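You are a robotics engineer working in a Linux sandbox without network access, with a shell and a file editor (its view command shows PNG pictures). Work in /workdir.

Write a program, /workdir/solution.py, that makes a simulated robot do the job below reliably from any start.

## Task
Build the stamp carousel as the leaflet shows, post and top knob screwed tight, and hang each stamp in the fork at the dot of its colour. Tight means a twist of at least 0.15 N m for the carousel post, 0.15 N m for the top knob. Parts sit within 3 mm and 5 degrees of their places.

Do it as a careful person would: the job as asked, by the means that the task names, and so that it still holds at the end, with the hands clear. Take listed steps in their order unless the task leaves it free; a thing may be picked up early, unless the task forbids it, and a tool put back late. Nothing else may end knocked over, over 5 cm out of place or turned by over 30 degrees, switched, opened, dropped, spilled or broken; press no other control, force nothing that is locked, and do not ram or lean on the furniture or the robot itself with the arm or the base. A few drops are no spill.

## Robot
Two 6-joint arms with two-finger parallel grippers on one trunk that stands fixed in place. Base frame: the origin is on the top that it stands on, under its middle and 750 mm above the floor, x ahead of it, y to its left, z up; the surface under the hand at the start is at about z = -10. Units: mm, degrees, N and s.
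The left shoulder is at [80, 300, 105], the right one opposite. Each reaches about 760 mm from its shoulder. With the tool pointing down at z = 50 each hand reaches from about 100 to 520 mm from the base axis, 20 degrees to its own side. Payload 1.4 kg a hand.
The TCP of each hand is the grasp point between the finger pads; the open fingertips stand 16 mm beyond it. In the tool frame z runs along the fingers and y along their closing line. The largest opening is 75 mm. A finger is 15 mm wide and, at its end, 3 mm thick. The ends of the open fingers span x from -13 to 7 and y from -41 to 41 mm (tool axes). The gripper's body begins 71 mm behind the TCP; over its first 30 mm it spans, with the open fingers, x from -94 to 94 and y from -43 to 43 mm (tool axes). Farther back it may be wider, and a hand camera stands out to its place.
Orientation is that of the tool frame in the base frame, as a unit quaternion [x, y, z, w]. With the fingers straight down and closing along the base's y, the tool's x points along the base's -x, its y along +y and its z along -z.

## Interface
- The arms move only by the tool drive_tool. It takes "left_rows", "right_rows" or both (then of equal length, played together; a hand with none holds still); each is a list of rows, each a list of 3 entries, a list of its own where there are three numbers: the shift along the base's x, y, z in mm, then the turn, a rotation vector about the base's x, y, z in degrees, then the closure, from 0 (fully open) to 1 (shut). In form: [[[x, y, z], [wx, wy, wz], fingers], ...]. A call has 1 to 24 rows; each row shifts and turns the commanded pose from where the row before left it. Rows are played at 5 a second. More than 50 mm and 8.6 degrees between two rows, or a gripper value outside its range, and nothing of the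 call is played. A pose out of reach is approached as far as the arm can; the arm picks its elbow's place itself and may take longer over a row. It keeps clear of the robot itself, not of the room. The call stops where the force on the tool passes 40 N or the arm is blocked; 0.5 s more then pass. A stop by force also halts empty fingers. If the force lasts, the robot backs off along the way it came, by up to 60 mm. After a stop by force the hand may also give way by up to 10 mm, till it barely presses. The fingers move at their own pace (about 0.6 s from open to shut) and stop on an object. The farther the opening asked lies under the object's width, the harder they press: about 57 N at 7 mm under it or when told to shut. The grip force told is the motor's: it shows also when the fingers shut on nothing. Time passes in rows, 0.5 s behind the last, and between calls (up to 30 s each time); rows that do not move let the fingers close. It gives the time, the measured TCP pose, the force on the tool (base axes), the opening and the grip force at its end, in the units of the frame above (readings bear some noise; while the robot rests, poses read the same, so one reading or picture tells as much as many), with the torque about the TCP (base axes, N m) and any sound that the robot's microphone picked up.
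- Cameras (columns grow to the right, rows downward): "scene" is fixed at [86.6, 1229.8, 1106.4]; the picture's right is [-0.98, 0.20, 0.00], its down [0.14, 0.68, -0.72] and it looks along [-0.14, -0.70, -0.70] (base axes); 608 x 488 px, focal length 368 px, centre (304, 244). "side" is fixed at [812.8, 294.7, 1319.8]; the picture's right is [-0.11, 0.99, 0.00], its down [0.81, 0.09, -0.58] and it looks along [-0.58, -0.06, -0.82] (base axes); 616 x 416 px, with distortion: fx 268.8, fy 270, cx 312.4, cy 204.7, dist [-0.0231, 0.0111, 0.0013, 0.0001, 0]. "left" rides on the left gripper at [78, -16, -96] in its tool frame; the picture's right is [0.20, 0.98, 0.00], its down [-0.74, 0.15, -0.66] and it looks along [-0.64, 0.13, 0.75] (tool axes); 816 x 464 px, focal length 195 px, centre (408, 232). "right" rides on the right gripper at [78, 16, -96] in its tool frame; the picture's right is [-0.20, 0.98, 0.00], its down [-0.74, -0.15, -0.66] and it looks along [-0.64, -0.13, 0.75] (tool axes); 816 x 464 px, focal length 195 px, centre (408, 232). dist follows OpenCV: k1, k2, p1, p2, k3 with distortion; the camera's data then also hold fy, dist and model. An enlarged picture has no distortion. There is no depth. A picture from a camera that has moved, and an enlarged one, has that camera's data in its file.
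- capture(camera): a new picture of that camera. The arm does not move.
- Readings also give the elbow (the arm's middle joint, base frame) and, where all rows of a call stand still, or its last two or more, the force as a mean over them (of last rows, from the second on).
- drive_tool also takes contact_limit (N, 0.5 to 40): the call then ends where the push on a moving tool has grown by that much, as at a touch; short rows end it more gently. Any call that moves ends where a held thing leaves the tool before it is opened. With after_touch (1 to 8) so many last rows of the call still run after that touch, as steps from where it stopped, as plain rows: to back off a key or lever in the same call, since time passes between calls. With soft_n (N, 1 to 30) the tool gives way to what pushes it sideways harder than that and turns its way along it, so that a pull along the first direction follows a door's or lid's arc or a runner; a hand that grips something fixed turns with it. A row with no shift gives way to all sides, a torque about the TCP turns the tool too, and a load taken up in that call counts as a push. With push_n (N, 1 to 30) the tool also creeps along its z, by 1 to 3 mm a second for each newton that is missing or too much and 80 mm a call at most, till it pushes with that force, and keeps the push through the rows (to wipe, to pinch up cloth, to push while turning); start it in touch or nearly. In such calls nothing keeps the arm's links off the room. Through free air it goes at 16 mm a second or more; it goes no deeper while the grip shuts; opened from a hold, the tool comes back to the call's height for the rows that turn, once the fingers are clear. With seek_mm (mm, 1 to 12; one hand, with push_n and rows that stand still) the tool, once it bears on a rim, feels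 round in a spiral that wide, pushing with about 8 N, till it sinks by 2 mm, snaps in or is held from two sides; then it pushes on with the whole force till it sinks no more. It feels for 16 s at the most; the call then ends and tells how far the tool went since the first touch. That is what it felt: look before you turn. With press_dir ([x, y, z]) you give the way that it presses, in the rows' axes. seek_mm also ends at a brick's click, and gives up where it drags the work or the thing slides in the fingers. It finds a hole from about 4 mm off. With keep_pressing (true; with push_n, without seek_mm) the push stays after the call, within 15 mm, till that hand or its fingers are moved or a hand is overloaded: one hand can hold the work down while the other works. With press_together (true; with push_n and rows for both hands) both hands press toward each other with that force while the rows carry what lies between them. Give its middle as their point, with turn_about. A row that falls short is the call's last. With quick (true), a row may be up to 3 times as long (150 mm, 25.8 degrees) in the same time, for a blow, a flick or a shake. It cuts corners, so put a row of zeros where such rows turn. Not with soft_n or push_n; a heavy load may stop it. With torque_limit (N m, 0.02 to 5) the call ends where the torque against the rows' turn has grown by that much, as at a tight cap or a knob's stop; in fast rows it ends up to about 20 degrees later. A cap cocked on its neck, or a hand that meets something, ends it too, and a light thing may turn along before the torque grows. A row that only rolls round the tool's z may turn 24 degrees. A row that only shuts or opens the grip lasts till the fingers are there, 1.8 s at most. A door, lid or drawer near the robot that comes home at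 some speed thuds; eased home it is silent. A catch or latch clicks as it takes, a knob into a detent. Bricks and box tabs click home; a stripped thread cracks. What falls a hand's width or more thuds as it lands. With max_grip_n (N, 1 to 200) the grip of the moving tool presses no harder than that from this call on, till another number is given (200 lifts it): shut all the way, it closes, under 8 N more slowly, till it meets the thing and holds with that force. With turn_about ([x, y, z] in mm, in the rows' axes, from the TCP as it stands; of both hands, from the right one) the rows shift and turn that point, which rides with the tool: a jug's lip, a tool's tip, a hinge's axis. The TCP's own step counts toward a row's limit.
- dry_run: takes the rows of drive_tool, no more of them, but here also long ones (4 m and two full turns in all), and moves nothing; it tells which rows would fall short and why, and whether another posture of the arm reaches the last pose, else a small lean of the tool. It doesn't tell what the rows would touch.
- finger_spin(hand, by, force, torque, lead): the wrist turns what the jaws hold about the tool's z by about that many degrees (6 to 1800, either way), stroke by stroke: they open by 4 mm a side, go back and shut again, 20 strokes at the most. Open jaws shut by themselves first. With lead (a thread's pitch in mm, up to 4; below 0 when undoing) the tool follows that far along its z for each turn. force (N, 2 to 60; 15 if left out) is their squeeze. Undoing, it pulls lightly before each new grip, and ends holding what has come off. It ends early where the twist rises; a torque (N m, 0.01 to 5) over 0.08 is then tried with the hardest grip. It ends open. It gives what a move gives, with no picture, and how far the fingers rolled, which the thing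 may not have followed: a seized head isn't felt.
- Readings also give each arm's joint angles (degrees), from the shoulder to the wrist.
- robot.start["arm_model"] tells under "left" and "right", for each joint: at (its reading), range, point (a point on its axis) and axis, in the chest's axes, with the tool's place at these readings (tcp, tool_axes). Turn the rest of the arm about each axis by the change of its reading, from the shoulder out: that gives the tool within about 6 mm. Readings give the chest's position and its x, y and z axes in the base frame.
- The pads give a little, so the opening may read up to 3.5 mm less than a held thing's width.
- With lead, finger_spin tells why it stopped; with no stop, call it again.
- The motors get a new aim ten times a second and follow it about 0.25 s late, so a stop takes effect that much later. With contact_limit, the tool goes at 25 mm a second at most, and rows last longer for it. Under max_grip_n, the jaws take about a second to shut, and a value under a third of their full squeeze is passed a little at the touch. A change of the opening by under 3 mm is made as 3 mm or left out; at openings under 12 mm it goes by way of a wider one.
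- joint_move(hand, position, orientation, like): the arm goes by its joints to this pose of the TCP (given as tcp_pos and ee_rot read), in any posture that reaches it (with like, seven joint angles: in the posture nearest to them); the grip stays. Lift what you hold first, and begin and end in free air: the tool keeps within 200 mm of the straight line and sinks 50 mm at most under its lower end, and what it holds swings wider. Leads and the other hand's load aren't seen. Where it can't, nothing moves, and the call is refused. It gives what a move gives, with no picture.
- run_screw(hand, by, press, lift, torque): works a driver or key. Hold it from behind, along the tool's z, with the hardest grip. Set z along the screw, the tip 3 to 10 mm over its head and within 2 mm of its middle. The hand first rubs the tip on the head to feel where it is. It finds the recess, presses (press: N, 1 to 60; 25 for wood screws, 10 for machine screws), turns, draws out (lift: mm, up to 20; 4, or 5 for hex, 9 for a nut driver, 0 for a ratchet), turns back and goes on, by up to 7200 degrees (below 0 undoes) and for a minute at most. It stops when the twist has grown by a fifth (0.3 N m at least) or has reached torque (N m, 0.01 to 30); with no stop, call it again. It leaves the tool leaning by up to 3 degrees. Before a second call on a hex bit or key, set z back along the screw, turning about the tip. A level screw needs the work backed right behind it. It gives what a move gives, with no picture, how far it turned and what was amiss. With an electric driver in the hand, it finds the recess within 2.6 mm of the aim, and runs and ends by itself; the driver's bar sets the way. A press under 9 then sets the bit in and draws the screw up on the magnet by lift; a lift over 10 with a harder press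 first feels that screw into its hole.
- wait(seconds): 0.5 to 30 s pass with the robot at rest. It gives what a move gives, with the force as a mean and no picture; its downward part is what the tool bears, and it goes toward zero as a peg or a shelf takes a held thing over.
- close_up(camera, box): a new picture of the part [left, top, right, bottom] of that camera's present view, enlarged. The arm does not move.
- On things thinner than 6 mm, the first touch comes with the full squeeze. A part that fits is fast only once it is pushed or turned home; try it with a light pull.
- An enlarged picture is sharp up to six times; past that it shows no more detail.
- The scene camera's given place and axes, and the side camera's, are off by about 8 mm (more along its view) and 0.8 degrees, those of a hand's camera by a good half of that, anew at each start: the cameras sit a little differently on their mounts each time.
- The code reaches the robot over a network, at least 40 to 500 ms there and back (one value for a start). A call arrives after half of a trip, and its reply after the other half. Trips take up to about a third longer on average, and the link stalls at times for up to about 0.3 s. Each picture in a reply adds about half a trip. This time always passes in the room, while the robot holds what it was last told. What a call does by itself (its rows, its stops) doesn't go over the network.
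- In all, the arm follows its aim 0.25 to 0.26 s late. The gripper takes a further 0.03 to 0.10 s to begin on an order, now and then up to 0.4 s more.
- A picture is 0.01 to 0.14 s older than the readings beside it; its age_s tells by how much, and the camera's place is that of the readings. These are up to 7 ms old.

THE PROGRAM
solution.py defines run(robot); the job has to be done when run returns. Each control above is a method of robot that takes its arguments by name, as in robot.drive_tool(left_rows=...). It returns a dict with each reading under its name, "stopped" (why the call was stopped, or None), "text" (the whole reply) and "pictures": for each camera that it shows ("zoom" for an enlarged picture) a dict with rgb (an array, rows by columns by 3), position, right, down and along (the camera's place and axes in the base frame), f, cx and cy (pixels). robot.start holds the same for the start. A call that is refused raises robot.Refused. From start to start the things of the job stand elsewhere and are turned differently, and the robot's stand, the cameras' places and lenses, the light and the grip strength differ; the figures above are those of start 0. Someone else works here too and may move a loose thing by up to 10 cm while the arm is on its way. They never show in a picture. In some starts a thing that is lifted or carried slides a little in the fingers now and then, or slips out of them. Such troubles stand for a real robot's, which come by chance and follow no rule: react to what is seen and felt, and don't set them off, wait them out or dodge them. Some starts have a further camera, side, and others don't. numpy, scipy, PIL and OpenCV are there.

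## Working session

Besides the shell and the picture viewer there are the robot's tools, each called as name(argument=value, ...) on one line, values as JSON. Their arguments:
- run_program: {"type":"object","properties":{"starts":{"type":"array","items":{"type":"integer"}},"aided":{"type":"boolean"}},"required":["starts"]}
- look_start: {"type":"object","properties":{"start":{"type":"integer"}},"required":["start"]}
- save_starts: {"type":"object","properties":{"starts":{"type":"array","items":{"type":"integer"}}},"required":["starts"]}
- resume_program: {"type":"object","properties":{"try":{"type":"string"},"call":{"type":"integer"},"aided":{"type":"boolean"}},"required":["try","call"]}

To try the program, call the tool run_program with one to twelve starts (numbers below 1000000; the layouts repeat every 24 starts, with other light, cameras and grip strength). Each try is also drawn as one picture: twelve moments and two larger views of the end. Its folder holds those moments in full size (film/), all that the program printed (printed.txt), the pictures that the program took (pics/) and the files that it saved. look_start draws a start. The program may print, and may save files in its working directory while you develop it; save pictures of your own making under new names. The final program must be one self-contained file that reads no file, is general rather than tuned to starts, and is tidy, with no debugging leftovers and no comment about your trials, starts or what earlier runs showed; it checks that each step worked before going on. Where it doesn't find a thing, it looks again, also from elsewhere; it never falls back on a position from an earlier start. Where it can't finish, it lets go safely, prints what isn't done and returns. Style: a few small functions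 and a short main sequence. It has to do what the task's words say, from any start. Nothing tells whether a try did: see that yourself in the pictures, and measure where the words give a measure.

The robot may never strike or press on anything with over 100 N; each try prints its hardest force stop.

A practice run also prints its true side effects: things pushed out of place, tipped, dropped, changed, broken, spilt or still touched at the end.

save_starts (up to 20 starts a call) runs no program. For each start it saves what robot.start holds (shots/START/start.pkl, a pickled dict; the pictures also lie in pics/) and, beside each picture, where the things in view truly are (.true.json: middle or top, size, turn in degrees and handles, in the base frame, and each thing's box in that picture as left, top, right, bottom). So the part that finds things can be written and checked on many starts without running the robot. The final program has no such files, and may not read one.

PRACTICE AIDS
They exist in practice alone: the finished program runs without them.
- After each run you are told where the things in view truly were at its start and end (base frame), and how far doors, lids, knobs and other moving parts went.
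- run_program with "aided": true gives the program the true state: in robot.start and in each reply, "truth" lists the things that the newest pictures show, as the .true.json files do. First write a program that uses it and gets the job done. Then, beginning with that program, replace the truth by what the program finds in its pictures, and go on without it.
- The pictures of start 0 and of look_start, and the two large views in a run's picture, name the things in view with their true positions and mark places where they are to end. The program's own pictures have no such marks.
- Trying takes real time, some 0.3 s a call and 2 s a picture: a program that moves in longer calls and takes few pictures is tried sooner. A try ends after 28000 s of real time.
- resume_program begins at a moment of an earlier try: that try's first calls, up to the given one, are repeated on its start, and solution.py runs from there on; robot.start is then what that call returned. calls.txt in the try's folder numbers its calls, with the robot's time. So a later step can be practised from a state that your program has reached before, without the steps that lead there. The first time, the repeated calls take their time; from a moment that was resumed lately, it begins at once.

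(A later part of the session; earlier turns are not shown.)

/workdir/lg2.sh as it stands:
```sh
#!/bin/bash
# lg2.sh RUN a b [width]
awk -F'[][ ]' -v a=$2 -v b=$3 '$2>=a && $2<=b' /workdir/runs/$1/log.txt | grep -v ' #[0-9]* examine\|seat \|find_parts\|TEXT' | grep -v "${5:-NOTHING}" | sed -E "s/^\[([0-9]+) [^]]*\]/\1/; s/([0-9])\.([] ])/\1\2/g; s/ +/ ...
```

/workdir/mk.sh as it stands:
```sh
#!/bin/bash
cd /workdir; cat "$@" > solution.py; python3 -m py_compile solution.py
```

run_program(starts=[341,342,343,344,345,347,348,349,350,351,362,364], aided=true)

```text
start 341: the program ran to its end; ended at 4239 s after 1762 calls; force stops 0; side effects: none; picture: runs/051_start341/film.png
truly, at the start (base frame, mm): carousel foot middle [328.0, -19.0, 5.0], turned -91.0 degrees; brass collar middle [271.0, 74.0, -4.0], turned -122.0 degrees; red urgent stamp middle [372.0, -273.0, 29.0], turned -87.0 degrees; blue copy stamp middle [267.0, -125.0, 21.0], turned -114.0 degrees; green paid stamp middle [445.0, -301.0, 29.0], turned 67.0 degrees; yellow draft stamp middle [249.0, -202.0, 29.0], turned -87.0 degrees; purple filed stamp middle [320.0, -310.0, 29.0], turned 174.0 degrees; white sent stamp middle [408.0, -122.0, 21.0], turned -66.0 degrees; orange void stamp middle [144.0, -344.0, 21.0], turned -152.0 degrees; black checked stamp middle [329.0, -126.0, 21.0], turned 22.0 degrees; stamp wheel middle [355.0, 238.0, 8.0], turned -87.0 degrees; nylon spacer middle [208.0, 222.0, 4.0], turned -30.0 degrees; carousel post middle [446.0, 134.0, 50.0], turned -87.0 degrees; top knob middle [231.0, 276.0, 11.0], turned 74.0 degrees; stamp board middle [341.0, -236.0, -5.0], turned -87.0 degrees; carousel parts board middle [330.0, 219.0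, 0.0], turned -87.0 degrees
truly, at the end (base frame, mm): carousel foot middle [328.0, -19.0, 5.0], turned -91.0 degrees; red urgent stamp middle [351.0, 43.0, 62.0], turned 160.0 degrees; blue copy stamp middle [299.0, 42.0, 62.0], turned -157.0 degrees; green paid stamp middle [263.0, 3.0, 62.0], turned -108.0 degrees; yellow draft stamp middle [265.0, -49.0, 62.0], turned -62.0 degrees; purple filed stamp middle [304.0, -82.0, 62.0], turned -20.0 degrees; white sent stamp middle [355.0, -80.0, 62.0], turned 25.0 degrees; orange void stamp middle [392.0, -42.0, 62.0], turned 70.0 degrees; black checked stamp middle [388.0, 9.0, 62.0], turned 113.0 degrees; stamp wheel middle [327.0, -19.0, 79.0], turned 160.0 degrees; nylon spacer middle [328.0, -19.0, 94.0], turned -61.0 degrees; carousel post middle [328.0, -19.0, 58.0], turned -132.0 degrees; top knob middle [328.0, -19.0, 112.0], turned -107.0 degrees; carousel parts board middle [330.0, 218.0, 0.0], turned -88.0 degrees; stamp board middle [341.0, -235.0, -5.0], turned -87.0 degrees; label feeder middle [246.0, -451.0, -127.0], turned -87.0 degrees
truly, parts that move: desktop drawer slides from 0 (shut) to 200 (open) mm: 200 at the start, 200 to 200 on the way, 200 at the end
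The post is tightened with 0.35 N m.
The knob is tightened with 0.43 N m.
Setback with the yellow stamp: the yellow stamp is not where it was
Setback with the purple stamp: the purple stamp does not sit right
The carousel is built and all stamps hang.

start 342: the program ran to its end; ended at 4215 s after 1543 calls; force stops 0; side effects: none; picture: runs/051_start342/film.png
truly, at the start (base frame, mm): carousel foot middle [381.0, -17.0, 5.0], turned 46.0 degrees; brass collar middle [431.0, 128.0, 2.0], turned 5.0 degrees; red urgent stamp middle [351.0, -245.0, 29.0], turned -94.0 degrees; blue copy stamp middle [297.0, -164.0, 29.0], turned -94.0 degrees; green paid stamp middle [429.0, -240.0, 29.0], turned 102.0 degrees; yellow draft stamp middle [237.0, -160.0, 29.0], turned -94.0 degrees; purple filed stamp middle [301.0, -277.0, 29.0], turned -173.0 degrees; white sent stamp middle [439.0, -182.0, 29.0], turned 97.0 degrees; orange void stamp middle [145.0, -213.0, 21.0], turned 6.0 degrees; black checked stamp middle [344.0, -172.0, 29.0], turned 120.0 degrees; stamp wheel middle [407.0, 271.0, 8.0], turned -97.0 degrees; carousel post middle [479.0, 154.0, 50.0], turned -97.0 degrees; top knob middle [161.0, 383.0, 3.0], turned -51.0 degrees; carousel parts board middle [379.0, 256.0, 0.0], turned -97.0 degrees; stamp board middle [324.0, -204.0, -5.0], turned -94.0 degrees; carousel leaflet middle [625.0, -48.0, 124.0], turned -95.0 degrees
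truly, at the end (base frame, mm): carousel foot middle [380.0, -18.0, 5.0], turned 43.0 degrees; brass collar middle [380.0, -18.0, 65.0], turned -25.0 degrees; red urgent stamp middle [325.0, 23.0, 62.0], turned -125.0 degrees; blue copy stamp middle [313.0, -27.0, 62.0], turned -83.0 degrees; green paid stamp middle [337.0, -72.0, 62.0], turned -36.0 degrees; yellow draft stamp middle [388.0, -84.0, 62.0], turned 8.0 degrees; purple filed stamp middle [433.0, -58.0, 62.0], turned 52.0 degrees; white sent stamp middle [446.0, -9.0, 62.0], turned 98.0 degrees; orange void stamp middle [420.0, 36.0, 62.0], turned 142.0 degrees; black checked stamp middle [371.0, 49.0, 62.0], turned -172.0 degrees; stamp wheel middle [379.0, -18.0, 80.0], turned -127.0 degrees; nylon spacer middle [379.0, -17.0, 94.0], turned 153.0 degrees; carousel post middle [380.0, -18.0, 58.0], turned -130.0 degrees; top knob middle [380.0, -18.0, 112.0], turned 127.0 degrees; carousel parts board middle [379.0, 257.0, 0.0], turned -97.0 degrees; stamp board middle [324.0, -205.0, -5.0], turned -95.0 degrees
The post is tightened with 0.29 N m.
Setback with the knob: the knob is not where it was
The knob is tightened with 0.60 N m.
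The carousel is built and all stamps hang.

start 343: the program ran to its end; ended at 4808 s after 1854 calls; force stops 0; side effects: none; picture: runs/051_start343/film.png
truly, at the start (base frame, mm): carousel foot middle [370.0, 164.0, 12.0], turned 63.0 degrees; brass collar middle [445.0, 259.0, 12.0], turned -120.0 degrees; red urgent stamp middle [179.0, -6.0, 36.0], turned -139.0 degrees; blue copy stamp middle [196.0, 89.0, 36.0], turned -139.0 degrees; green paid stamp middle [230.0, -58.0, 36.0], turned -175.0 degrees; yellow draft stamp middle [157.0, 134.0, 36.0], turned -139.0 degrees; purple filed stamp middle [151.0, 33.0, 36.0], turned -54.0 degrees; white sent stamp middle [273.0, -26.0, 36.0], turned -25.0 degrees; orange void stamp middle [55.0, 89.0, 36.0], turned 176.0 degrees; black checked stamp middle [302.0, 61.0, 28.0], turned 124.0 degrees; stamp wheel middle [573.0, 310.0, 16.0], turned -136.0 degrees; nylon spacer middle [471.0, 500.0, 3.0], turned 70.0 degrees; carousel post middle [556.0, 173.0, 57.0], turned -136.0 degrees; top knob middle [532.0, 480.0, 19.0], turned 32.0 degrees; carousel parts board middle [542.0, 316.0, 8.0], turned -136.0 degrees; carousel leaflet middle [537.0, -37.0, 131.0], turned -139.0 degrees
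truly, at the end (base frame, mm): carousel foot middle [370.0, 165.0, 12.0], turned 61.0 degrees; red urgent stamp middle [346.0, 227.0, 69.0], turned -159.0 degrees; blue copy stamp middle [308.0, 193.0, 69.0], turned -114.0 degrees; green paid stamp middle [306.0, 141.0, 69.0], turned -70.0 degrees; yellow draft stamp middle [343.0, 104.0, 69.0], turned -24.0 degrees; purple filed stamp middle [393.0, 101.0, 69.0], turned 20.0 degrees; white sent stamp middle [431.0, 136.0, 69.0], turned 65.0 degrees; orange void stamp middle [434.0, 188.0, 69.0], turned 109.0 degrees; black checked stamp middle [398.0, 226.0, 69.0], turned 156.0 degrees; stamp wheel middle [370.0, 165.0, 87.0], turned -160.0 degrees; nylon spacer middle [370.0, 165.0, 101.0], turned 136.0 degrees; carousel post middle [370.0, 165.0, 65.0], turned -137.0 degrees; top knob middle [370.0, 165.0, 119.0], turned -23.0 degrees; carousel parts board middle [542.0, 317.0, 8.0], turned -136.0 degrees; carousel leaflet middle [537.0, -37.0, 131.0], turned -139.0 degrees; stamp board middle [187.0, 41.0, 2.0], turned -139.0 degrees
truly, parts that move: desktop drawer slides from 0 (shut) to 200 (open) mm: 200 at the start, 200 to 200 on the way, 200 at the end
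The post is tightened with 0.28 N m.
Setback with the wheel: stopped in row 8 (left hand): the held thing left the tool; the commanded pose is now the measured one
The knob is tightened with 0.51 N m.
Setback with the blue stamp: no grasp within reach
Setback with the black stamp: the carousel is not where it was
Setback with the orange stamp: no grasp within reach
Setback with the orange stamp: stopped in row 6 (left hand): the held thing left the tool; the commanded pose is now the measured one
The carousel is built and all stamps hang.

start 344: the program ran to its end; ended at 4325 s after 1503 calls; force stops 1, the hardest at 40 N; side effects: none; picture: runs/051_start344/film.png
truly, at the start (base frame, mm): carousel foot middle [319.0, 211.0, 9.0], turned 168.0 degrees; brass collar middle [357.0, 369.0, 9.0], turned -133.0 degrees; red urgent stamp middle [154.0, -22.0, 33.0], turned -48.0 degrees; blue copy stamp middle [202.0, 151.0, 25.0], turned 128.0 degrees; green paid stamp middle [213.0, -60.0, 33.0], turned -133.0 degrees; yellow draft stamp middle [132.0, 118.0, 33.0], turned -133.0 degrees; purple filed stamp middle [125.0, 22.0, 33.0], turned -133.0 degrees; white sent stamp middle [297.0, 66.0, 25.0], turned -89.0 degrees; orange void stamp middle [-21.0, 129.0, 25.0], turned -21.0 degrees; black checked stamp middle [197.0, 11.0, 33.0], turned 63.0 degrees; stamp wheel middle [520.0, 353.0, 13.0], turned -133.0 degrees; nylon spacer middle [439.0, 479.0, 8.0], turned 13.0 degrees; carousel post middle [510.0, 215.0, 54.0], turned -133.0 degrees; top knob middle [397.0, 525.0, 8.0], turned -160.0 degrees; carousel parts board middle [488.0, 357.0, 5.0], turned -133.0 degrees; carousel leaflet middle [514.0, -16.0, 128.0], turned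 -130.0 degrees
truly, at the end (base frame, mm): carousel foot middle [319.0, 211.0, 9.0], turned 167.0 degrees; brass collar middle [319.0, 211.0, 69.0], turned -145.0 degrees; red urgent stamp middle [286.0, 270.0, 66.0], turned -151.0 degrees; blue copy stamp middle [254.0, 229.0, 66.0], turned -107.0 degrees; green paid stamp middle [260.0, 179.0, 66.0], turned -61.0 degrees; yellow draft stamp middle [300.0, 144.0, 66.0], turned -16.0 degrees; purple filed stamp middle [352.0, 152.0, 66.0], turned 29.0 degrees; white sent stamp middle [384.0, 192.0, 66.0], turned 74.0 degrees; orange void stamp middle [378.0, 244.0, 66.0], turned 120.0 degrees; black checked stamp middle [338.0, 275.0, 66.0], turned 164.0 degrees; stamp wheel middle [319.0, 211.0, 84.0], turned -151.0 degrees; nylon spacer middle [319.0, 211.0, 98.0], turned 119.0 degrees; carousel post middle [319.0, 211.0, 62.0], turned -28.0 degrees; top knob middle [319.0, 211.0, 116.0], turned 172.0 degrees; carousel parts board middle [488.0, 359.0, 5.0], turned -132.0 degrees; carousel leaflet middle [514.0, -16.0, 128.0], turned -130.0 degrees
truly, parts that move: desktop drawer slides from 0 (shut) to 200 (open) mm: 200 at the start, 200 to 200 on the way, 200 at the end
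Setback with the post: the post is not where it was
Setback with the post: stopped in row 7 (left hand): the force on the tool passed its limit at 40 N (the readings are from after the stop); the commanded pose is now the measured one
The post is tightened with 0.36 N m.
The knob is tightened with 0.63 N m.
Setback with the green stamp: the hand is blocked
Setback with the green stamp: the green stamp is not where it was
The carousel is built and all stamps hang.

start 345: the program ran to its end; ended at 4893 s after 1867 calls; force stops 0; side effects: none; picture: runs/051_start345/film.png
truly, at the start (base frame, mm): carousel foot middle [393.0, 160.0, 11.0], turned -148.0 degrees; brass collar middle [506.0, 178.0, 2.0], turned 87.0 degrees; red urgent stamp middle [204.0, -50.0, 35.0], turned 143.0 degrees; blue copy stamp middle [301.0, 112.0, 27.0], turned 152.0 degrees; green paid stamp middle [271.0, -105.0, 35.0], turned 58.0 degrees; yellow draft stamp middle [222.0, 97.0, 35.0], turned -141.0 degrees; purple filed stamp middle [183.0, 12.0, 35.0], turned 26.0 degrees; white sent stamp middle [337.0, 61.0, 27.0], turned 120.0 degrees; orange void stamp middle [54.0, 145.0, 27.0], turned 4.0 degrees; black checked stamp middle [250.0, 38.0, 35.0], turned -176.0 degrees; stamp wheel middle [653.0, 278.0, 14.0], turned -138.0 degrees; nylon spacer middle [548.0, 497.0, 2.0], turned 13.0 degrees; carousel post middle [574.0, 121.0, 6.0], turned 48.0 degrees; top knob middle [596.0, 417.0, 17.0], turned -136.0 degrees; carousel parts board middle [622.0, 285.0, 6.0], turned -138.0 degrees; stamp board middle [250.0, 4.0, 1.0], turned -141.0 degrees
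truly, at the end (base frame, mm): carousel foot middle [367.0, 239.0, 11.0], turned -150.0 degrees; red urgent stamp middle [389.0, 303.0, 68.0], turned 162.0 degrees; blue copy stamp middle [337.0, 301.0, 68.0], turned -153.0 degrees; green paid stamp middle [303.0, 261.0, 68.0], turned -108.0 degrees; yellow draft stamp middle [307.0, 210.0, 68.0], turned -64.0 degrees; purple filed stamp middle [346.0, 176.0, 68.0], turned -19.0 degrees; orange void stamp middle [432.0, 218.0, 68.0], turned 71.0 degrees; black checked stamp middle [427.0, 270.0, 68.0], turned 116.0 degrees; stamp wheel middle [367.0, 240.0, 86.0], turned 161.0 degrees; nylon spacer middle [367.0, 240.0, 100.0], turned 62.0 degrees; top knob middle [367.0, 239.0, 118.0], turned 18.0 degrees; stamp board middle [250.0, 4.0, 1.0], turned -141.0 degrees; carousel leaflet middle [596.0, -87.0, 130.0], turned -141.0 degrees; carousel parts board middle [621.0, 285.0, 6.0], turned -138.0 degrees; network board middle [365.0, -286.0, -259.0], turned -146.0 degrees
The post is tightened with 0.40 N m.
Setback with the knob: the hand is blocked
Setback with the knob: no grasp within reach
The knob is tightened with 0.51 N m.
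Setback with the red stamp: the red stamp does not sit right
Setback with the orange stamp: stopped in row 4 (left hand): the held thing left the tool; the commanded pose is now the measured one
Setback with the white stamp: the hand is blocked
The carousel is built and all stamps hang.

start 347: the program ran to its end; ended at 4557 s after 1526 calls; force stops 0; side effects: none; picture: runs/051_start347/film.png
truly, at the start (base frame, mm): carousel foot middle [369.0, 111.0, 11.0], turned 88.0 degrees; brass collar middle [515.0, 137.0, 10.0], turned 25.0 degrees; red urgent stamp middle [161.0, -73.0, 35.0], turned 130.0 degrees; blue copy stamp middle [221.0, 51.0, 35.0], turned 107.0 degrees; green paid stamp middle [216.0, -103.0, 35.0], turned -141.0 degrees; yellow draft stamp middle [163.0, 85.0, 35.0], turned -141.0 degrees; purple filed stamp middle [120.0, -29.0, 35.0], turned 94.0 degrees; white sent stamp middle [256.0, -63.0, 35.0], turned -14.0 degrees; orange void stamp middle [31.0, 127.0, 27.0], turned -17.0 degrees; black checked stamp middle [238.0, -9.0, 35.0], turned -141.0 degrees; stamp wheel middle [581.0, 258.0, 14.0], turned -141.0 degrees; nylon spacer middle [499.0, 491.0, 2.0], turned 52.0 degrees; carousel post middle [566.0, 53.0, 6.0], turned 130.0 degrees; top knob middle [498.0, 376.0, 17.0], turned 102.0 degrees; carousel parts board middle [551.0, 267.0, 6.0], turned -141.0 degrees; carousel leaflet middle [546.0, -98.0, 130.0], turned -142.0 degrees
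truly, at the end (base frame, mm): carousel foot middle [369.0, 116.0, 11.0], turned 80.0 degrees; red urgent stamp middle [372.0, 184.0, 67.0], turned 178.0 degrees; blue copy stamp middle [323.0, 166.0, 66.0], turned -137.0 degrees; green paid stamp middle [299.0, 119.0, 66.0], turned -92.0 degrees; yellow draft stamp middle [320.0, 70.0, 68.0], turned -48.0 degrees; purple filed stamp middle [120.0, -29.0, 35.0], turned 94.0 degrees; white sent stamp middle [256.0, -63.0, 35.0], turned -14.0 degrees; orange void stamp middle [-27.0, 168.0, 8.0], turned 41.0 degrees; black checked stamp middle [419.0, 162.0, 69.0], turned 133.0 degrees; stamp wheel middle [369.0, 116.0, 86.0], turned 178.0 degrees; nylon spacer middle [369.0, 116.0, 100.0], turned -32.0 degrees; top knob middle [369.0, 116.0, 118.0], turned 91.0 degrees; carousel leaflet middle [546.0, -99.0, 130.0], turned -142.0 degrees; stamp board middle [189.0, -9.0, 1.0], turned -141.0 degrees
The post is tightened with 0.27 N m.
Setback with the collar: the collar is not where it was
Setback with the knob: the knob is not where it was
The knob is tightened with 0.51 N m.
Setback with the orange stamp: no grasp within reach
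Setback with the orange stamp: no grasp within reach
Setback with the orange stamp: no grasp within reach
Setback with the orange stamp: cannot find the wheel
Setback with the orange stamp: cannot find the wheel
Setback with the orange stamp: cannot find the wheel
Setback with the orange stamp: cannot find the wheel
Setback with the orange stamp: cannot find the wheel
Setback with the orange stamp: cannot find the wheel
Setback with the white stamp: cannot find the wheel
Setback with the white stamp: cannot find the wheel
Setback with the white stamp: cannot find the wheel
Setback with the white stamp: cannot find the wheel
Setback with the white stamp: cannot find the wheel
Setback with the white stamp: cannot find the wheel
Setback with the white stamp: cannot find the wheel
Setback with the white stamp: cannot find the wheel
Setback with the white stamp: cannot find the wheel
Setback with the white stamp: cannot find the wheel
Setback with the purple stamp: cannot find the wheel
Setback with the purple stamp: cannot find the wheel
Setback with the purple stamp: cannot find the wheel
Setback with the purple stamp: cannot find the wheel
Setback with the purple stamp: cannot find the wheel
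Setback with the purple stamp: cannot find the wheel
Setback with the purple stamp: cannot find the wheel
Setback with the purple stamp: cannot find the wheel
Setback with the purple stamp: cannot find the wheel
Setback with the purple stamp: cannot find the wheel
Not done: orange stamp, white stamp, purple stamp

start 348: the program ran to its end; ended at 3031 s after 1213 calls; force stops 0; side effects: none; picture: runs/051_start348/film.png
truly, at the start (base frame, mm): carousel foot middle [373.0, 113.0, 9.0], turned -59.0 degrees; brass collar middle [418.0, 327.0, 9.0], turned -147.0 degrees; red urgent stamp middle [174.0, -28.0, 33.0], turned -141.0 degrees; blue copy stamp middle [224.0, 86.0, 33.0], turned 26.0 degrees; green paid stamp middle [212.0, -74.0, 33.0], turned -141.0 degrees; yellow draft stamp middle [157.0, 113.0, 33.0], turned -141.0 degrees; purple filed stamp middle [136.0, 18.0, 33.0], turned -141.0 degrees; white sent stamp middle [338.0, 14.0, 6.0], turned 144.0 degrees; orange void stamp middle [-4.0, 96.0, 25.0], turned 158.0 degrees; black checked stamp middle [210.0, 15.0, 33.0], turned 53.0 degrees; stamp wheel middle [572.0, 270.0, 13.0], turned -147.0 degrees; nylon spacer middle [498.0, 380.0, 8.0], turned -147.0 degrees; carousel post middle [528.0, 139.0, 54.0], turned -147.0 degrees; top knob middle [449.0, 462.0, 8.0], turned 171.0 degrees; carousel parts board middle [542.0, 282.0, 5.0], turned -147.0 degrees; carousel leaflet middle [539.0, -63.0, 128.0], turned -141.0 degrees
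truly, at the end (base frame, mm): carousel foot middle [372.0, 114.0, 9.0], turned -59.0 degrees; red urgent stamp middle [307.0, 131.0, 66.0], turned -104.0 degrees; blue copy stamp middle [314.0, 81.0, 66.0], turned -61.0 degrees; green paid stamp middle [355.0, 50.0, 66.0], turned -13.0 degrees; yellow draft stamp middle [407.0, 56.0, 66.0], turned 31.0 degrees; purple filed stamp middle [439.0, 97.0, 66.0], turned 76.0 degrees; white sent stamp middle [430.0, 148.0, 66.0], turned 120.0 degrees; orange void stamp middle [389.0, 180.0, 66.0], turned 168.0 degrees; black checked stamp middle [338.0, 172.0, 66.0], turned -150.0 degrees; stamp wheel middle [372.0, 114.0, 84.0], turned -105.0 degrees; nylon spacer middle [372.0, 114.0, 98.0], turned -67.0 degrees; carousel post middle [372.0, 114.0, 62.0], turned -99.0 degrees; top knob middle [372.0, 114.0, 116.0], turned -22.0 degrees; carousel parts board middle [541.0, 282.0, 5.0], turned -147.0 degrees; carousel leaflet middle [539.0, -63.0, 128.0], turned -141.0 degrees; stamp board middle [184.0, 19.0, -1.0], turned -141.0 degrees
The post is tightened with 0.29 N m.
The knob is tightened with 0.48 N m.
The carousel is built and all stamps hang.

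start 349: the program ran to its end; ended at 2889 s after 1126 calls; force stops 0; side effects: none; picture: runs/051_start349/film.png
truly, at the start (base frame, mm): carousel foot middle [400.0, 151.0, 9.0], turned -143.0 degrees; brass collar middle [503.0, 214.0, 9.0], turned 38.0 degrees; red urgent stamp middle [211.0, -51.0, 33.0], turned -138.0 degrees; blue copy stamp middle [227.0, 44.0, 33.0], turned -138.0 degrees; green paid stamp middle [233.0, -127.0, 33.0], turned 119.0 degrees; yellow draft stamp middle [272.0, 116.0, 25.0], turned 123.0 degrees; purple filed stamp middle [171.0, -7.0, 33.0], turned -138.0 degrees; white sent stamp middle [369.0, -5.0, 6.0], turned -71.0 degrees; orange void stamp middle [130.0, 38.0, 33.0], turned -138.0 degrees; black checked stamp middle [309.0, 70.0, 25.0], turned -155.0 degrees; stamp wheel middle [595.0, 285.0, 13.0], turned -138.0 degrees; nylon spacer middle [481.0, 363.0, 8.0], turned -138.0 degrees; carousel post middle [547.0, 114.0, 8.0], turned 20.0 degrees; top knob middle [465.0, 448.0, 8.0], turned -134.0 degrees; carousel parts board middle [564.0, 293.0, 5.0], turned -138.0 degrees; stamp board middle [219.0, -4.0, -1.0], turned -138.0 degrees
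truly, at the end (base frame, mm): carousel foot middle [399.0, 153.0, 9.0], turned -145.0 degrees; red urgent stamp middle [339.0, 188.0, 66.0], turned -120.0 degrees; blue copy stamp middle [333.0, 136.0, 66.0], turned -76.0 degrees; green paid stamp middle [366.0, 95.0, 66.0], turned -28.0 degrees; yellow draft stamp middle [416.0, 89.0, 66.0], turned 14.0 degrees; purple filed stamp middle [458.0, 119.0, 66.0], turned 60.0 degrees; white sent stamp middle [464.0, 172.0, 66.0], turned 105.0 degrees; orange void stamp middle [432.0, 214.0, 66.0], turned 150.0 degrees; black checked stamp middle [381.0, 218.0, 66.0], turned -166.0 degrees; stamp wheel middle [399.0, 154.0, 84.0], turned -120.0 degrees; nylon spacer middle [399.0, 153.0, 98.0], turned -172.0 degrees; carousel post middle [399.0, 153.0, 62.0], turned -150.0 degrees; top knob middle [399.0, 153.0, 116.0], turned 151.0 degrees; stamp board middle [219.0, -3.0, -1.0], turned -138.0 degrees; carousel parts board middle [564.0, 293.0, 5.0], turned -138.0 degrees; carousel leaflet middle [591.0, -53.0, 128.0], turned -140.0 degrees
truly, parts that move: desktop drawer slides from 0 (shut) to 200 (open) mm: 200 at the start, 200 to 200 on the way, 200 at the end
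The post is tightened with 0.28 N m.
Setback with the knob: the knob is not where it was
The knob is tightened with 0.47 N m.
The carousel is built and all stamps hang.

start 350: the program ran to its end; ended at 3561 s after 1258 calls; force stops 0; side effects: none; picture: runs/051_start350/film.png
truly, at the start (base frame, mm): carousel foot middle [352.0, 97.0, 14.0], turned -43.0 degrees; brass collar middle [493.0, 240.0, 13.0], turned -44.0 degrees; red urgent stamp middle [214.0, -61.0, 38.0], turned 61.0 degrees; blue copy stamp middle [240.0, 22.0, 38.0], turned -180.0 degrees; green paid stamp middle [275.0, -97.0, 38.0], turned -133.0 degrees; yellow draft stamp middle [195.0, 82.0, 38.0], turned -133.0 degrees; purple filed stamp middle [176.0, -28.0, 38.0], turned 81.0 degrees; white sent stamp middle [419.0, -12.0, 30.0], turned -122.0 degrees; orange void stamp middle [73.0, 98.0, 30.0], turned 104.0 degrees; black checked stamp middle [297.0, -6.0, 38.0], turned 92.0 degrees; stamp wheel middle [585.0, 313.0, 17.0], turned -133.0 degrees; nylon spacer middle [482.0, 516.0, 4.0], turned -87.0 degrees; carousel post middle [550.0, 92.0, 8.0], turned -89.0 degrees; top knob middle [520.0, 472.0, 20.0], turned 114.0 degrees; carousel parts board middle [553.0, 318.0, 9.0], turned -133.0 degrees; stamp board middle [235.0, -8.0, 4.0], turned -133.0 degrees
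truly, at the end (base frame, mm): carousel foot middle [426.0, 153.0, 14.0], turned -45.0 degrees; red urgent stamp middle [394.0, 213.0, 71.0], turned -153.0 degrees; blue copy stamp middle [361.0, 174.0, 71.0], turned -108.0 degrees; green paid stamp middle [365.0, 123.0, 71.0], turned -62.0 degrees; yellow draft stamp middle [405.0, 90.0, 71.0], turned -19.0 degrees; purple filed stamp middle [456.0, 94.0, 71.0], turned 26.0 degrees; white sent stamp middle [489.0, 132.0, 71.0], turned 74.0 degrees; orange void stamp middle [485.0, 184.0, 71.0], turned 122.0 degrees; black checked stamp middle [446.0, 217.0, 71.0], turned 164.0 degrees; stamp wheel middle [425.0, 154.0, 88.0], turned -153.0 degrees; nylon spacer middle [425.0, 154.0, 103.0], turned -93.0 degrees; top knob middle [426.0, 153.0, 121.0], turned 83.0 degrees; stamp board middle [235.0, -8.0, 4.0], turned -133.0 degrees; carousel parts board middle [553.0, 318.0, 9.0], turned -133.0 degrees; carousel leaflet middle [592.0, -55.0, 132.0], turned -134.0 degrees; network board middle [386.0, -274.0, -256.0], turned -140.0 degrees
Setback with the post: missed the post
The post is tightened with 0.37 N m.
The knob is tightened with 0.43 N m.
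The carousel is built and all stamps hang.

start 351: the program ran to its end; ended at 3294 s after 1398 calls; force stops 0; side effects: car orange is still touched; picture: runs/051_start351/film.png
truly, at the start (base frame, mm): carousel foot middle [350.0, 141.0, 9.0], turned -53.0 degrees; brass collar middle [351.0, 288.0, 0.0], turned -83.0 degrees; red urgent stamp middle [155.0, -11.0, 33.0], turned 33.0 degrees; blue copy stamp middle [174.0, 127.0, 33.0], turned -155.0 degrees; green paid stamp middle [195.0, -37.0, 33.0], turned -139.0 degrees; yellow draft stamp middle [135.0, 149.0, 33.0], turned -139.0 degrees; purple filed stamp middle [124.0, 47.0, 33.0], turned -69.0 degrees; white sent stamp middle [252.0, 12.0, 33.0], turned -139.0 degrees; orange void stamp middle [5.0, 139.0, 25.0], turned 179.0 degrees; black checked stamp middle [246.0, 75.0, 33.0], turned 116.0 degrees; stamp wheel middle [567.0, 346.0, 12.0], turned -132.0 degrees; nylon spacer middle [513.0, 498.0, 7.0], turned -19.0 degrees; carousel post middle [501.0, 180.0, 6.0], turned -179.0 degrees; top knob middle [476.0, 459.0, 15.0], turned -92.0 degrees; carousel parts board middle [536.0, 350.0, 4.0], turned -132.0 degrees; carousel leaflet middle [513.0, -27.0, 127.0], turned -139.0 degrees
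truly, at the end (base frame, mm): carousel foot middle [350.0, 142.0, 9.0], turned -55.0 degrees; red urgent stamp middle [343.0, 208.0, 64.0], turned -175.0 degrees; blue copy stamp middle [298.0, 184.0, 62.0], turned -130.0 degrees; green paid stamp middle [284.0, 134.0, 63.0], turned -83.0 degrees; yellow draft stamp middle [309.0, 89.0, 66.0], turned -38.0 degrees; purple filed stamp middle [124.0, 47.0, 33.0], turned -69.0 degrees; white sent stamp middle [233.0, 274.0, 25.0], turned 60.0 degrees; orange void stamp middle [-202.0, 22.0, 165.0], turned -131.0 degrees; black checked stamp middle [393.0, 193.0, 67.0], turned 141.0 degrees; stamp wheel middle [350.0, 142.0, 84.0], turned -174.0 degrees; nylon spacer middle [350.0, 142.0, 98.0], turned -41.0 degrees; carousel post middle [350.0, 142.0, 61.0], turned 65.0 degrees; top knob middle [350.0, 142.0, 116.0], turned -123.0 degrees; carousel leaflet middle [513.0, -27.0, 127.0], turned -139.0 degrees; stamp board middle [165.0, 56.0, -1.0], turned -139.0 degrees; network board middle [273.0, -228.0, -261.0], turned -135.0 degrees
Setback with the post: the hand is blocked
The post is tightened with 0.33 N m.
The knob is tightened with 0.65 N m.
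Setback with the black stamp: the black stamp does not sit right
Setback with the orange stamp: no free way for the arm
Setback with the orange stamp: no free way for the arm
Setback with the orange stamp: no free way for the arm
Setback with the orange stamp: no free way for the arm
Setback with the orange stamp: no free way for the arm
Setback with the orange stamp: no free way for the arm
Setback with the orange stamp: no free way for the arm
Setback with the orange stamp: no free way for the arm
Setback with the orange stamp: no free way for the arm
Setback with the white stamp: no free way for the arm
Setback with the white stamp: no free way for the arm
Setback with the white stamp: no free way for the arm
Setback with the white stamp: no free way for the arm
Setback with the white stamp: no free way for the arm
Setback with the white stamp: no free way for the arm
Setback with the white stamp: no free way for the arm
Setback with the white stamp: no free way for the arm
Setback with the white stamp: no free way for the arm
Setback with the white stamp: no free way for the arm
Setback with the purple stamp: no free way for the arm
Setback with the purple stamp: no free way for the arm
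Setback with the purple stamp: no free way for the arm
Setback with the purple stamp: no free way for the arm
Setback with the purple stamp: no free way for the arm
Setback with the purple stamp: no free way for the arm
Setback with the purple stamp: no free way for the arm
Setback with the purple stamp: no free way for the arm
Setback with the purple stamp: no free way for the arm
Setback with the purple stamp: no free way for the arm
Not done: orange stamp, white stamp, purple stamp

start 362: the program ran to its end; ended at 5283 s after 1954 calls; force stops 0; side effects: none; picture: runs/051_start362/film.png
truly, at the start (base frame, mm): carousel foot middle [408.0, -111.0, 5.0], turned 75.0 degrees; brass collar middle [408.0, -2.0, -4.0], turned 70.0 degrees; red urgent stamp middle [402.0, -340.0, 29.0], turned -86.0 degrees; blue copy stamp middle [346.0, -268.0, 29.0], turned -112.0 degrees; green paid stamp middle [462.0, -336.0, 29.0], turned -86.0 degrees; yellow draft stamp middle [277.0, -272.0, 29.0], turned -86.0 degrees; purple filed stamp middle [386.0, -414.0, 3.0], turned 46.0 degrees; white sent stamp middle [457.0, -260.0, 29.0], turned -86.0 degrees; orange void stamp middle [174.0, -396.0, 21.0], turned -151.0 degrees; black checked stamp middle [397.0, -264.0, 29.0], turned -86.0 degrees; stamp wheel middle [374.0, 170.0, 8.0], turned -86.0 degrees; nylon spacer middle [77.0, 155.0, -4.0], turned -94.0 degrees; carousel post middle [507.0, 32.0, 0.0], turned -20.0 degrees; top knob middle [167.0, 253.0, 3.0], turned 65.0 degrees; stamp board middle [369.0, -304.0, -5.0], turned -86.0 degrees; carousel parts board middle [349.0, 151.0, 0.0], turned -86.0 degrees
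truly, at the end (base frame, mm): carousel foot middle [408.0, -112.0, 5.0], turned 75.0 degrees; brass collar middle [408.0, -111.0, 65.0], turned 71.0 degrees; red urgent stamp middle [342.0, -94.0, 62.0], turned -106.0 degrees; blue copy stamp middle [349.0, -145.0, 62.0], turned -60.0 degrees; green paid stamp middle [390.0, -178.0, 62.0], turned -13.0 degrees; yellow draft stamp middle [441.0, -169.0, 62.0], turned 28.0 degrees; purple filed stamp middle [473.0, -128.0, 62.0], turned 75.0 degrees; white sent stamp middle [465.0, -77.0, 62.0], turned 120.0 degrees; orange void stamp middle [426.0, -45.0, 62.0], turned 164.0 degrees; black checked stamp middle [373.0, -51.0, 62.0], turned -150.0 degrees; stamp wheel middle [407.0, -111.0, 80.0], turned -105.0 degrees; nylon spacer middle [408.0, -111.0, 94.0], turned -97.0 degrees; carousel post middle [408.0, -112.0, 58.0], turned 69.0 degrees; top knob middle [408.0, -112.0, 112.0], turned -171.0 degrees; stamp board middle [371.0, -305.0, -5.0], turned -86.0 degrees; carousel parts board middle [349.0, 151.0, 0.0], turned -86.0 degrees
The post is tightened with 0.27 N m.
Setback with the knob: out of reach
The knob is tightened with 0.47 N m.
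Setback with the blue stamp: no grasp within reach
The carousel is built and all stamps hang.

start 364: the program ran to its end; ended at 3582 s after 1425 calls; force stops 0; side effects: none; picture: runs/051_start364/film.png
truly, at the start (base frame, mm): carousel foot middle [323.0, -141.0, 14.0], turned -111.0 degrees; brass collar middle [352.0, -17.0, 13.0], turned -43.0 degrees; red urgent stamp middle [351.0, -418.0, 38.0], turned -72.0 degrees; blue copy stamp middle [302.0, -331.0, 38.0], turned -92.0 degrees; green paid stamp middle [405.0, -420.0, 38.0], turned 67.0 degrees; yellow draft stamp middle [242.0, -329.0, 38.0], turned -92.0 degrees; purple filed stamp middle [300.0, -407.0, 38.0], turned -92.0 degrees; white sent stamp middle [422.0, -335.0, 38.0], turned -92.0 degrees; orange void stamp middle [170.0, -461.0, 30.0], turned 97.0 degrees; black checked stamp middle [323.0, -257.0, 30.0], turned 149.0 degrees; stamp wheel middle [384.0, 102.0, 17.0], turned -92.0 degrees; nylon spacer middle [127.0, 195.0, 4.0], turned 77.0 degrees; carousel post middle [466.0, -9.0, 58.0], turned -92.0 degrees; top knob middle [268.0, 104.0, 20.0], turned 1.0 degrees; stamp board middle [331.0, -370.0, 4.0], turned -92.0 degrees; carousel parts board middle [357.0, 85.0, 9.0], turned -92.0 degrees
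truly, at the end (base frame, mm): carousel foot middle [322.0, -140.0, 14.0], turned -112.0 degrees; brass collar middle [322.0, -140.0, 73.0], turned -77.0 degrees; red urgent stamp middle [256.0, -129.0, 71.0], turned -98.0 degrees; blue copy stamp middle [267.0, -180.0, 71.0], turned -55.0 degrees; green paid stamp middle [311.0, -206.0, 71.0], turned -8.0 degrees; yellow draft stamp middle [362.0, -196.0, 71.0], turned 36.0 degrees; purple filed stamp middle [389.0, -151.0, 71.0], turned 80.0 degrees; white sent stamp middle [377.0, -100.0, 71.0], turned 125.0 degrees; orange void stamp middle [334.0, -73.0, 71.0], turned 170.0 degrees; black checked stamp middle [284.0, -85.0, 71.0], turned -143.0 degrees; stamp wheel middle [322.0, -140.0, 88.0], turned -100.0 degrees; nylon spacer middle [322.0, -140.0, 102.0], turned -15.0 degrees; carousel post middle [322.0, -140.0, 66.0], turned -93.0 degrees; top knob middle [322.0, -140.0, 121.0], turned -50.0 degrees; stamp board middle [331.0, -370.0, 4.0], turned -92.0 degrees; carousel parts board middle [356.0, 86.0, 9.0], turned -92.0 degrees
The post is tightened with 0.24 N m.
Setback with the spacer: out of reach
The knob is tightened with 0.55 N m.
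The carousel is built and all stamps hang.
```

```bash
cd /workdir && ./mk.sh src/*.py; grep -c DROP runs/051_*/log.txt | tr '\n' ' '; echo; for r in 347 351; do n=$(grep "BEGIN install orange" runs/051_start$r/log.txt | head -1 | sed -E 's/^\[([0-9]+).*/\1/'); echo == $r; ./lg2.sh 051_start$r $n 9999 170 "tried\|check_seat\|refit_stack\|fit_furn" | uniq -c | head -48; done
```

```text
runs/051_start341/log.txt:8 runs/051_start342/log.txt:7 runs/051_start343/log.txt:10 runs/051_start344/log.txt:7 runs/051_start345/log.txt:10 runs/051_start347/log.txt:7 runs/051_start348/log.txt:7 runs/051_start349/log.txt:5 runs/051_start350/log.txt:6 runs/051_start351/log.txt:8 runs/051_start362/log.txt:9 runs/051_start364/log.txt:7 
== 347
      1 1155 DONE install black stamp:[420.0, 161.0, 68.0] y132.0 t2
      1 1155 BEGIN install orange stamp
      1 1155 grasp fetch left -12 0 cost 18
      1 1157 #271 refit orange stamp 0.82 at [38.1 129 -2.1] lean 0.4 moved [1.4 -2.8 0 0.1 -0 0.3] err [-0 -1 -2] y-0 t0
      1 1157 #272 refit orange stamp 0.81 at [38.1 129 -2.2] lean 0.3 moved [-0 0.1 -0.1 -0.2 -0.2 0.1] err [-0 -1 -2] y-0 t0
      1 1158 rock settle [45 128.2 90.9] [0 1 0.3 0.1 -0 0.1] [-0 -0 -0] 39.2
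      1 1160 rock settle [40 128.2 63.9] [0.2 -0.6 -0.7 0.1 0 -0.1] [1 -2 -1] 39.2
      1 1163 #273 measure_load orange stamp 0.69 at [38.9 130.2 25.6] lean 0.3 moved [0.6 0.4 -0.2 0.4 -0 0.2] err [0 -0 -2] y0 t1
      1 1163 DROP orange stamp 1 [39 130 56]
      1 1165 TROUBLE practice drop ['build,attempt,install,hang,fetch,travel,follow']
      1 1165 BEGIN recover orange stamp
      1 1195 #288 refit purple stamp 0.68 at [130.1 -26.7 6.3] lean 0.8 moved [4.2 -0.2 -0.2 -0.1 -1.2 -0] err [2 -1 -2] y-0 t0
      1 1195 #289 refit purple stamp 0.66 at [130.2 -26.7 5.9] lean 0.6 moved [0.1 -0 -0.4 -0.4 -0.4 0.1] err [2 -1 -2] y-0 t0
      1 1235 examine orange stamp [56 172 20] off 7.0 FOUND err [-1 -1 1] y0 t88 lean 87 votes [-1.69, -1.95]
      1 1235 DONE recover orange stamp:[44.0, 163.0, 8.0] y-17.0 t88
      1 1235 BEGIN install orange stamp
      1 1235 TROUBLE no grasp within reach ['build,attempt,install,hang,fetch,set_aside,cheapest']
      1 1235 grasp drag_out left 0 300 cost -49
      1 1237 #294 refit orange stamp 0.73 at [40.7 134.6 9.4] lean 87.1 moved [-0.7 -1.6 -1 -0.4 0.4 -1.1] err [-1 -3 -0] y-1 t88
      1 1239 rock settle [44.1 146.6 18.4] [-0.7 0.2 0.3 0 0.2 0] [-0 1 -1] 40.0
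      1 1243 BEGIN recover red stamp
      1 1304 examine orange stamp [-1 203 20] off 24.0 FOUND err [0 -0 2] y172 t103 lean 105 votes [0.0, -0.0]
      1 1308 examine orange stamp [14 176 20] off 6.0 FOUND err [-1 2 1] y0 t103 lean 103 votes [-0.4, 0.0]
      1 1308 DONE recover red stamp:[373.0, 186.0, 67.0] y176.0 t2
      1 1308 BEGIN install red stamp
      1 1308 grasp hang left 40 150 cost 9
      1 1312 rock settle [356.3 205.9 124.7] [0.1 -0.5 -0.9 -0 0.1 -0] [-0 -0 -2] 40.0
      1 1314 rock settle [373.1 195.6 103.3] [0.1 0.4 -0 0 -0 0] [-0 -0 -1] 40.0
      1 1317 rock settle [373.3 195 111.3] [0.4 -0.3 0 -0.1 -0.1 0] [-1 -1 -1] 21.2
      1 1319 rock settle [374.9 227.2 113.9] [0.8 0.2 1.6 0 -0.3 -0.1] [2 0 0] 21.2
      1 1321 #314 measure_load red stamp 0.57 at [384.6 220.3 49.2] lean 3.2 moved [2.2 -1.1 1.1 -0.3 -1 -1.9] err [0 -2 -1] y-1 t2
      1 1323 rock settle [371.1 193.6 110.4] [-0.9 0.6 -1.1 0 0.1 0] [1 -0 -0] 21.2
      1 1326 rock settle [371.5 192.1 105] [0.7 -0.1 0.8 0 0.1 0.1] [2 0 0] 21.2
      1 1331 DONE install red stamp:[372.0, 184.0, 67.0] y178.0 t2
      1 1331 BEGIN install orange stamp
      1 1331 TROUBLE no grasp within reach ['build,attempt,install,hang,fetch,set_aside,cheapest']
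      2 1331 TROUBLE no grasp within reach ['attempt,install,hang,fetch,set_aside,drag_out,cheapest']
      1 1331 grasp drag_out left -40 210 cost -57
      1 1331 TROUBLE no free way for the arm ['attempt,install,hang,fetch,set_aside,drag_out,travel']
      1 1331 TROUBLE no grasp within reach ['attempt,install,hang,fetch,set_aside,drag_out,cheapest']
      1 1331 BEGIN recover orange stamp
      1 1395 examine orange stamp [-1 203 20] off 24.0 FOUND err [-0 -1 0] y-180 t103 lean 104 votes [0.0, -0.0]
      1 1395 examine orange stamp [-5 206 56] off 29.0 no votes []
      1 1399 examine orange stamp [14 176 20] off 6.0 FOUND err [-1 2 -1] y1 t103 lean 103 votes [-0.4, 0.0]
      1 1399 DONE recover orange stamp:[4.0, 179.0, 13.0] y121.0 t103
      1 1399 BEGIN install orange stamp
      1 1399 TROUBLE no grasp within reach ['build,attempt,install,hang,fetch,set_aside,cheapest']
      2 1399 TROUBLE no grasp within reach ['attempt,install,hang,fetch,set_aside,drag_out,cheapest']
== 351
      1 1198 DONE recover black stamp:[393.0, 193.0, 67.0] y141.0 t4
      1 1198 BEGIN install black stamp
      1 1198 DONE install black stamp:[393.0, 193.0, 67.0] y141.0 t4
      1 1198 BEGIN install orange stamp
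      1 1198 grasp fetch left 0 345 cost 15
      1 1201 #290 refit orange stamp 0.78 at [6.7 136.4 -2.1] lean 0.7 moved [-3.3 -3.5 -2.3 -0.3 0.7 0.3] err [-4 -1 -2] y0 t0
      1 1201 #291 refit orange stamp 0.77 at [6.8 136.5 -2.3] lean 0.5 moved [0.1 0.1 -0.2 -0.4 0.3 -0.2] err [-4 -1 -2] y0 t0
      1 1202 rock settle [7.4 136.4 89.5] [0.2 -0.8 -0.2 0.1 0.1 0] [-0 -1 -0] 39.1
      1 1204 rock settle [6.8 136.6 64] [-0.3 -0.5 0.4 0 0 0] [0 -1 0] 39.1
      1 1207 #292 measure_load orange stamp 0.64 at [7.1 137.8 26.2] lean 1.3 moved [-0.6 1 1 1.5 0.4 0] err [-3 -0 -1] y0 t1
      1 1207 DROP orange stamp 2 [8 137 56]
      1 1209 TROUBLE practice drop ['build,attempt,install,hang,fetch,travel,follow']
      1 1209 BEGIN recover orange stamp
      1 1275 examine orange stamp [-94 109 20] off 26.0 FOUND err [-1 2 1] y-5 t103 lean 103 votes [0.93, 0.27]
      1 1275 DONE recover orange stamp:[-76.0, 121.0, 11.0] y23.0 t103
      1 1275 BEGIN install orange stamp
      1 1275 grasp set_aside left 80 0 cost 77
      1 1277 #309 refit orange stamp 0.63 at [-44.7 130.4 23.1] lean 105.2 moved [-0.9 -2.4 -1.3 -1.1 -2.4 -1] err [-1 -0 -1] y-12 t103
      1 1279 rock settle [-113.9 103 50.4] [0.2 0.1 -1 0.1 0 0.2] [-2 -1 -1] 38.9
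      1 1281 rock settle [-99.7 108.7 19.4] [0 0.6 0.3 0.1 -0.1 -0.1] [-3 -2 1] 38.9
      1 1284 #310 measure_load orange stamp 0.63 at [-44.1 131.5 52.6] lean 105.3 moved [-0.4 -0.1 0.3 0.2 0.5 0.7] err [-1 -0 1] y-9 t103
      1 1284 TROUBLE no free way for the arm ['attempt,install,hang,fetch,set_aside,put_down,travel']
      1 1284 BEGIN recover orange stamp
      1 1287 TROUBLE no free way for the arm ['build,attempt,recover,free_hand,leave_load,put_down,travel']
      1 1287 BEGIN recover orange stamp
      1 1292 TROUBLE no free way for the arm ['build,attempt,recover,free_hand,leave_load,put_down,travel']
      1 1292 BEGIN recover orange stamp
      1 1297 TROUBLE no free way for the arm ['build,attempt,recover,free_hand,leave_load,put_down,travel']
      1 1297 BEGIN recover orange stamp
      1 1302 TROUBLE no free way for the arm ['build,attempt,recover,free_hand,leave_load,put_down,travel']
      1 1302 BEGIN recover orange stamp
      1 1307 TROUBLE no free way for the arm ['build,attempt,recover,free_hand,leave_load,put_down,travel']
      1 1307 BEGIN recover orange stamp
      1 1312 TROUBLE no free way for the arm ['build,attempt,recover,free_hand,leave_load,put_down,travel']
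      1 1312 BEGIN recover orange stamp
      1 1317 TROUBLE no free way for the arm ['build,attempt,recover,free_hand,leave_load,put_down,travel']
      1 1317 BEGIN recover orange stamp
      1 1322 TROUBLE no free way for the arm ['build,attempt,recover,free_hand,leave_load,put_down,travel']
      1 1322 BEGIN recover white stamp
      1 1327 TROUBLE no free way for the arm ['build,attempt,recover,free_hand,leave_load,put_down,travel']
      1 1327 BEGIN recover white stamp
      1 1332 TROUBLE no free way for the arm ['build,attempt,recover,free_hand,leave_load,put_down,travel']
      1 1332 BEGIN recover white stamp
      1 1337 TROUBLE no free way for the arm ['build,attempt,recover,free_hand,leave_load,put_down,travel']
      1 1337 BEGIN recover white stamp
      1 1342 TROUBLE no free way for the arm ['build,attempt,recover,free_hand,leave_load,put_down,travel']
      1 1342 BEGIN recover white stamp
      1 1347 TROUBLE no free way for the arm ['build,attempt,recover,free_hand,leave_load,put_down,travel']
```

```bash
cd /workdir && n=$(grep "passed its limit" runs/051_start344/log.txt | head -1 | sed -E 's/^\[([0-9]+).*/\1/'); ./lg2.sh 051_start344 $((n-22)) $((n+2)) 190 "check_seat\|fit_furn"; grep -h TROUBLE runs/051_start{343,344,345,350,351,362,364}/log.txt | grep -v "practice\|no free way\|no grasp" | sed -E "s/', '/,/g" | cut -c1-220
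```

```text
251 examine post [316 495 20] off 44.0 FOUND err [-2 0 2] y-0 t97 lean 96 votes []
251 tried 1.33/96 1.32/96 0.99/96 0.91/93 0.83/97 0.77/98 0.49/0
251 DONE recover post:[286.0, 466.0, 4.0] y-43.0 t97
251 BEGIN install post
251 grasp fetch left -55 105 cost 24
253 #86 refit post 0.39 at [320.1 503.7 14.4] lean 95.4 moved [2.9 2.6 -1.8 -0.6 0.6 0.6] err [2 3 1] y-0 t97
254 rock settle [251.8 458.7 56.6] [-0.6 0 -0.9 -0.1 0.2 0.1] [-1 -0 -1] 31.9
255 TROUBLE stopped in row 7 (left hand): the force on the tool passed its limit at 40 N (the readings are from after the stop); the commanded pose is now the measured one ['pick,clasp,reach
255 BEGIN recover post
[324 869s cpu104] TROUBLE stopped in row 8 (left hand): the held thing left the tool; the commanded pose is now the measured one ['stack_on,fetch,pick,line,through,follow,drive']
[1199 3258s cpu219] TROUBLE the carousel is not where it was ['run,build,attempt,install,hang,steer,refit_stack']
[1472 3900s cpu274] TROUBLE stopped in row 6 (left hand): the held thing left the tool; the commanded pose is now the measured one ['fetch,set_aside,pick,line,through,follow,drive']
[194 528s cpu100] TROUBLE the post is not where it was ['attempt,install,stack_on,fetch,set_aside,put_down,refit']
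[255 672s cpu109] TROUBLE stopped in row 7 (left hand): the force on the tool passed its limit at 40 N (the readings are from after the stop); the commanded pose is now the measured one ['pick,clasp,reach_for,line,throug
[1051 2974s cpu190] TROUBLE the hand is blocked ['build,attempt,install,hang,steer,hover,settle']
[1059 2992s cpu193] TROUBLE the green stamp has slipped ['build,attempt,recover,free_hand,leave_load,put_down,measure_load']
[1068 3029s cpu193] TROUBLE the green stamp is not where it was ['build,attempt,recover,free_hand,leave_load,put_down,refit']
[673 1850s cpu130] TROUBLE the hand is blocked ['attempt,install,stack_on,fetch,set_aside,drag_out,settle']
[1293 3469s cpu192] TROUBLE the red stamp does not sit right ['run,run,build,attempt,install']
[1469 3895s cpu220] TROUBLE stopped in row 4 (left hand): the held thing left the tool; the commanded pose is now the measured one ['hang,fetch,set_aside,put_down,travel,follow,drive']
[1725 4578s cpu260] TROUBLE the hand is blocked ['build,attempt,install,hang,steer,hover,settle']
[212 583s cpu104] TROUBLE missed the post ['install,stack_on,fetch,set_aside,pick,clasp,pinch']
[104 274s cpu101] TROUBLE the hand is blocked ['install,stack_on,fetch,pick,clasp,reach_for,settle']
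[1185 2865s cpu194] TROUBLE the black stamp does not sit right ['run,run,build,attempt,install']
[1350 3191s cpu260] TROUBLE out of reach ['attempt,recover,free_hand,line,through,follow,aims']
[1353 3198s cpu264] TROUBLE out of reach ['attempt,recover,free_hand,line,through,follow,aims']
[1356 3204s cpu267] TROUBLE out of reach ['attempt,recover,free_hand,line,through,follow,aims']
[1359 3210s cpu271] TROUBLE out of reach ['attempt,recover,free_hand,line,through,follow,aims']
[1362 3217s cpu274] TROUBLE out of reach ['attempt,recover,free_hand,line,through,follow,aims']
[1365 3224s cpu278] TROUBLE out of reach ['attempt,recover,free_hand,line,through,follow,aims']
[1368 3230s cpu281] TROUBLE out of reach ['attempt,recover,free_hand,line,through,follow,aims']
[1371 3236s cpu285] TROUBLE out of reach ['attempt,recover,free_hand,line,through,follow,aims']
[1374 3243s cpu288] TROUBLE out of reach ['attempt,recover,free_hand,line,through,follow,aims']
[1377 3250s cpu292] TROUBLE out of reach ['attempt,recover,free_hand,line,through,follow,aims']
[1380 3256s cpu296] TROUBLE out of reach ['attempt,recover,free_hand,line,through,follow,aims']
[1383 3263s cpu299] TROUBLE out of reach ['attempt,recover,free_hand,line,through,follow,aims']
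[1386 3269s cpu302] TROUBLE out of reach ['attempt,recover,free_hand,line,through,follow,aims']
[1389 3275s cpu306] TROUBLE out of reach ['attempt,recover,free_hand,line,through,follow,aims']
[1392 3282s cpu309] TROUBLE out of reach ['attempt,recover,free_hand,line,through,follow,aims']
[1395 3288s cpu312] TROUBLE out of reach ['run,stand_clear,free_hand,line,through,follow,aims']
[1398 3294s cpu316] TROUBLE out of reach ['run,stand_clear,free_hand,line,through,follow,aims']
[735 2026s cpu213] TROUBLE out of reach ['fetch,pick,clasp,reach_for,settle,rock,drive']
[1105 2988s cpu245] TROUBLE the blue stamp is not where it was ['run,run,build,attempt,recover,recheck_round,refit']
[542 1397s cpu118] TROUBLE out of reach ['set_aside,pick,clasp,reach_for,travel,follow,drive']
```

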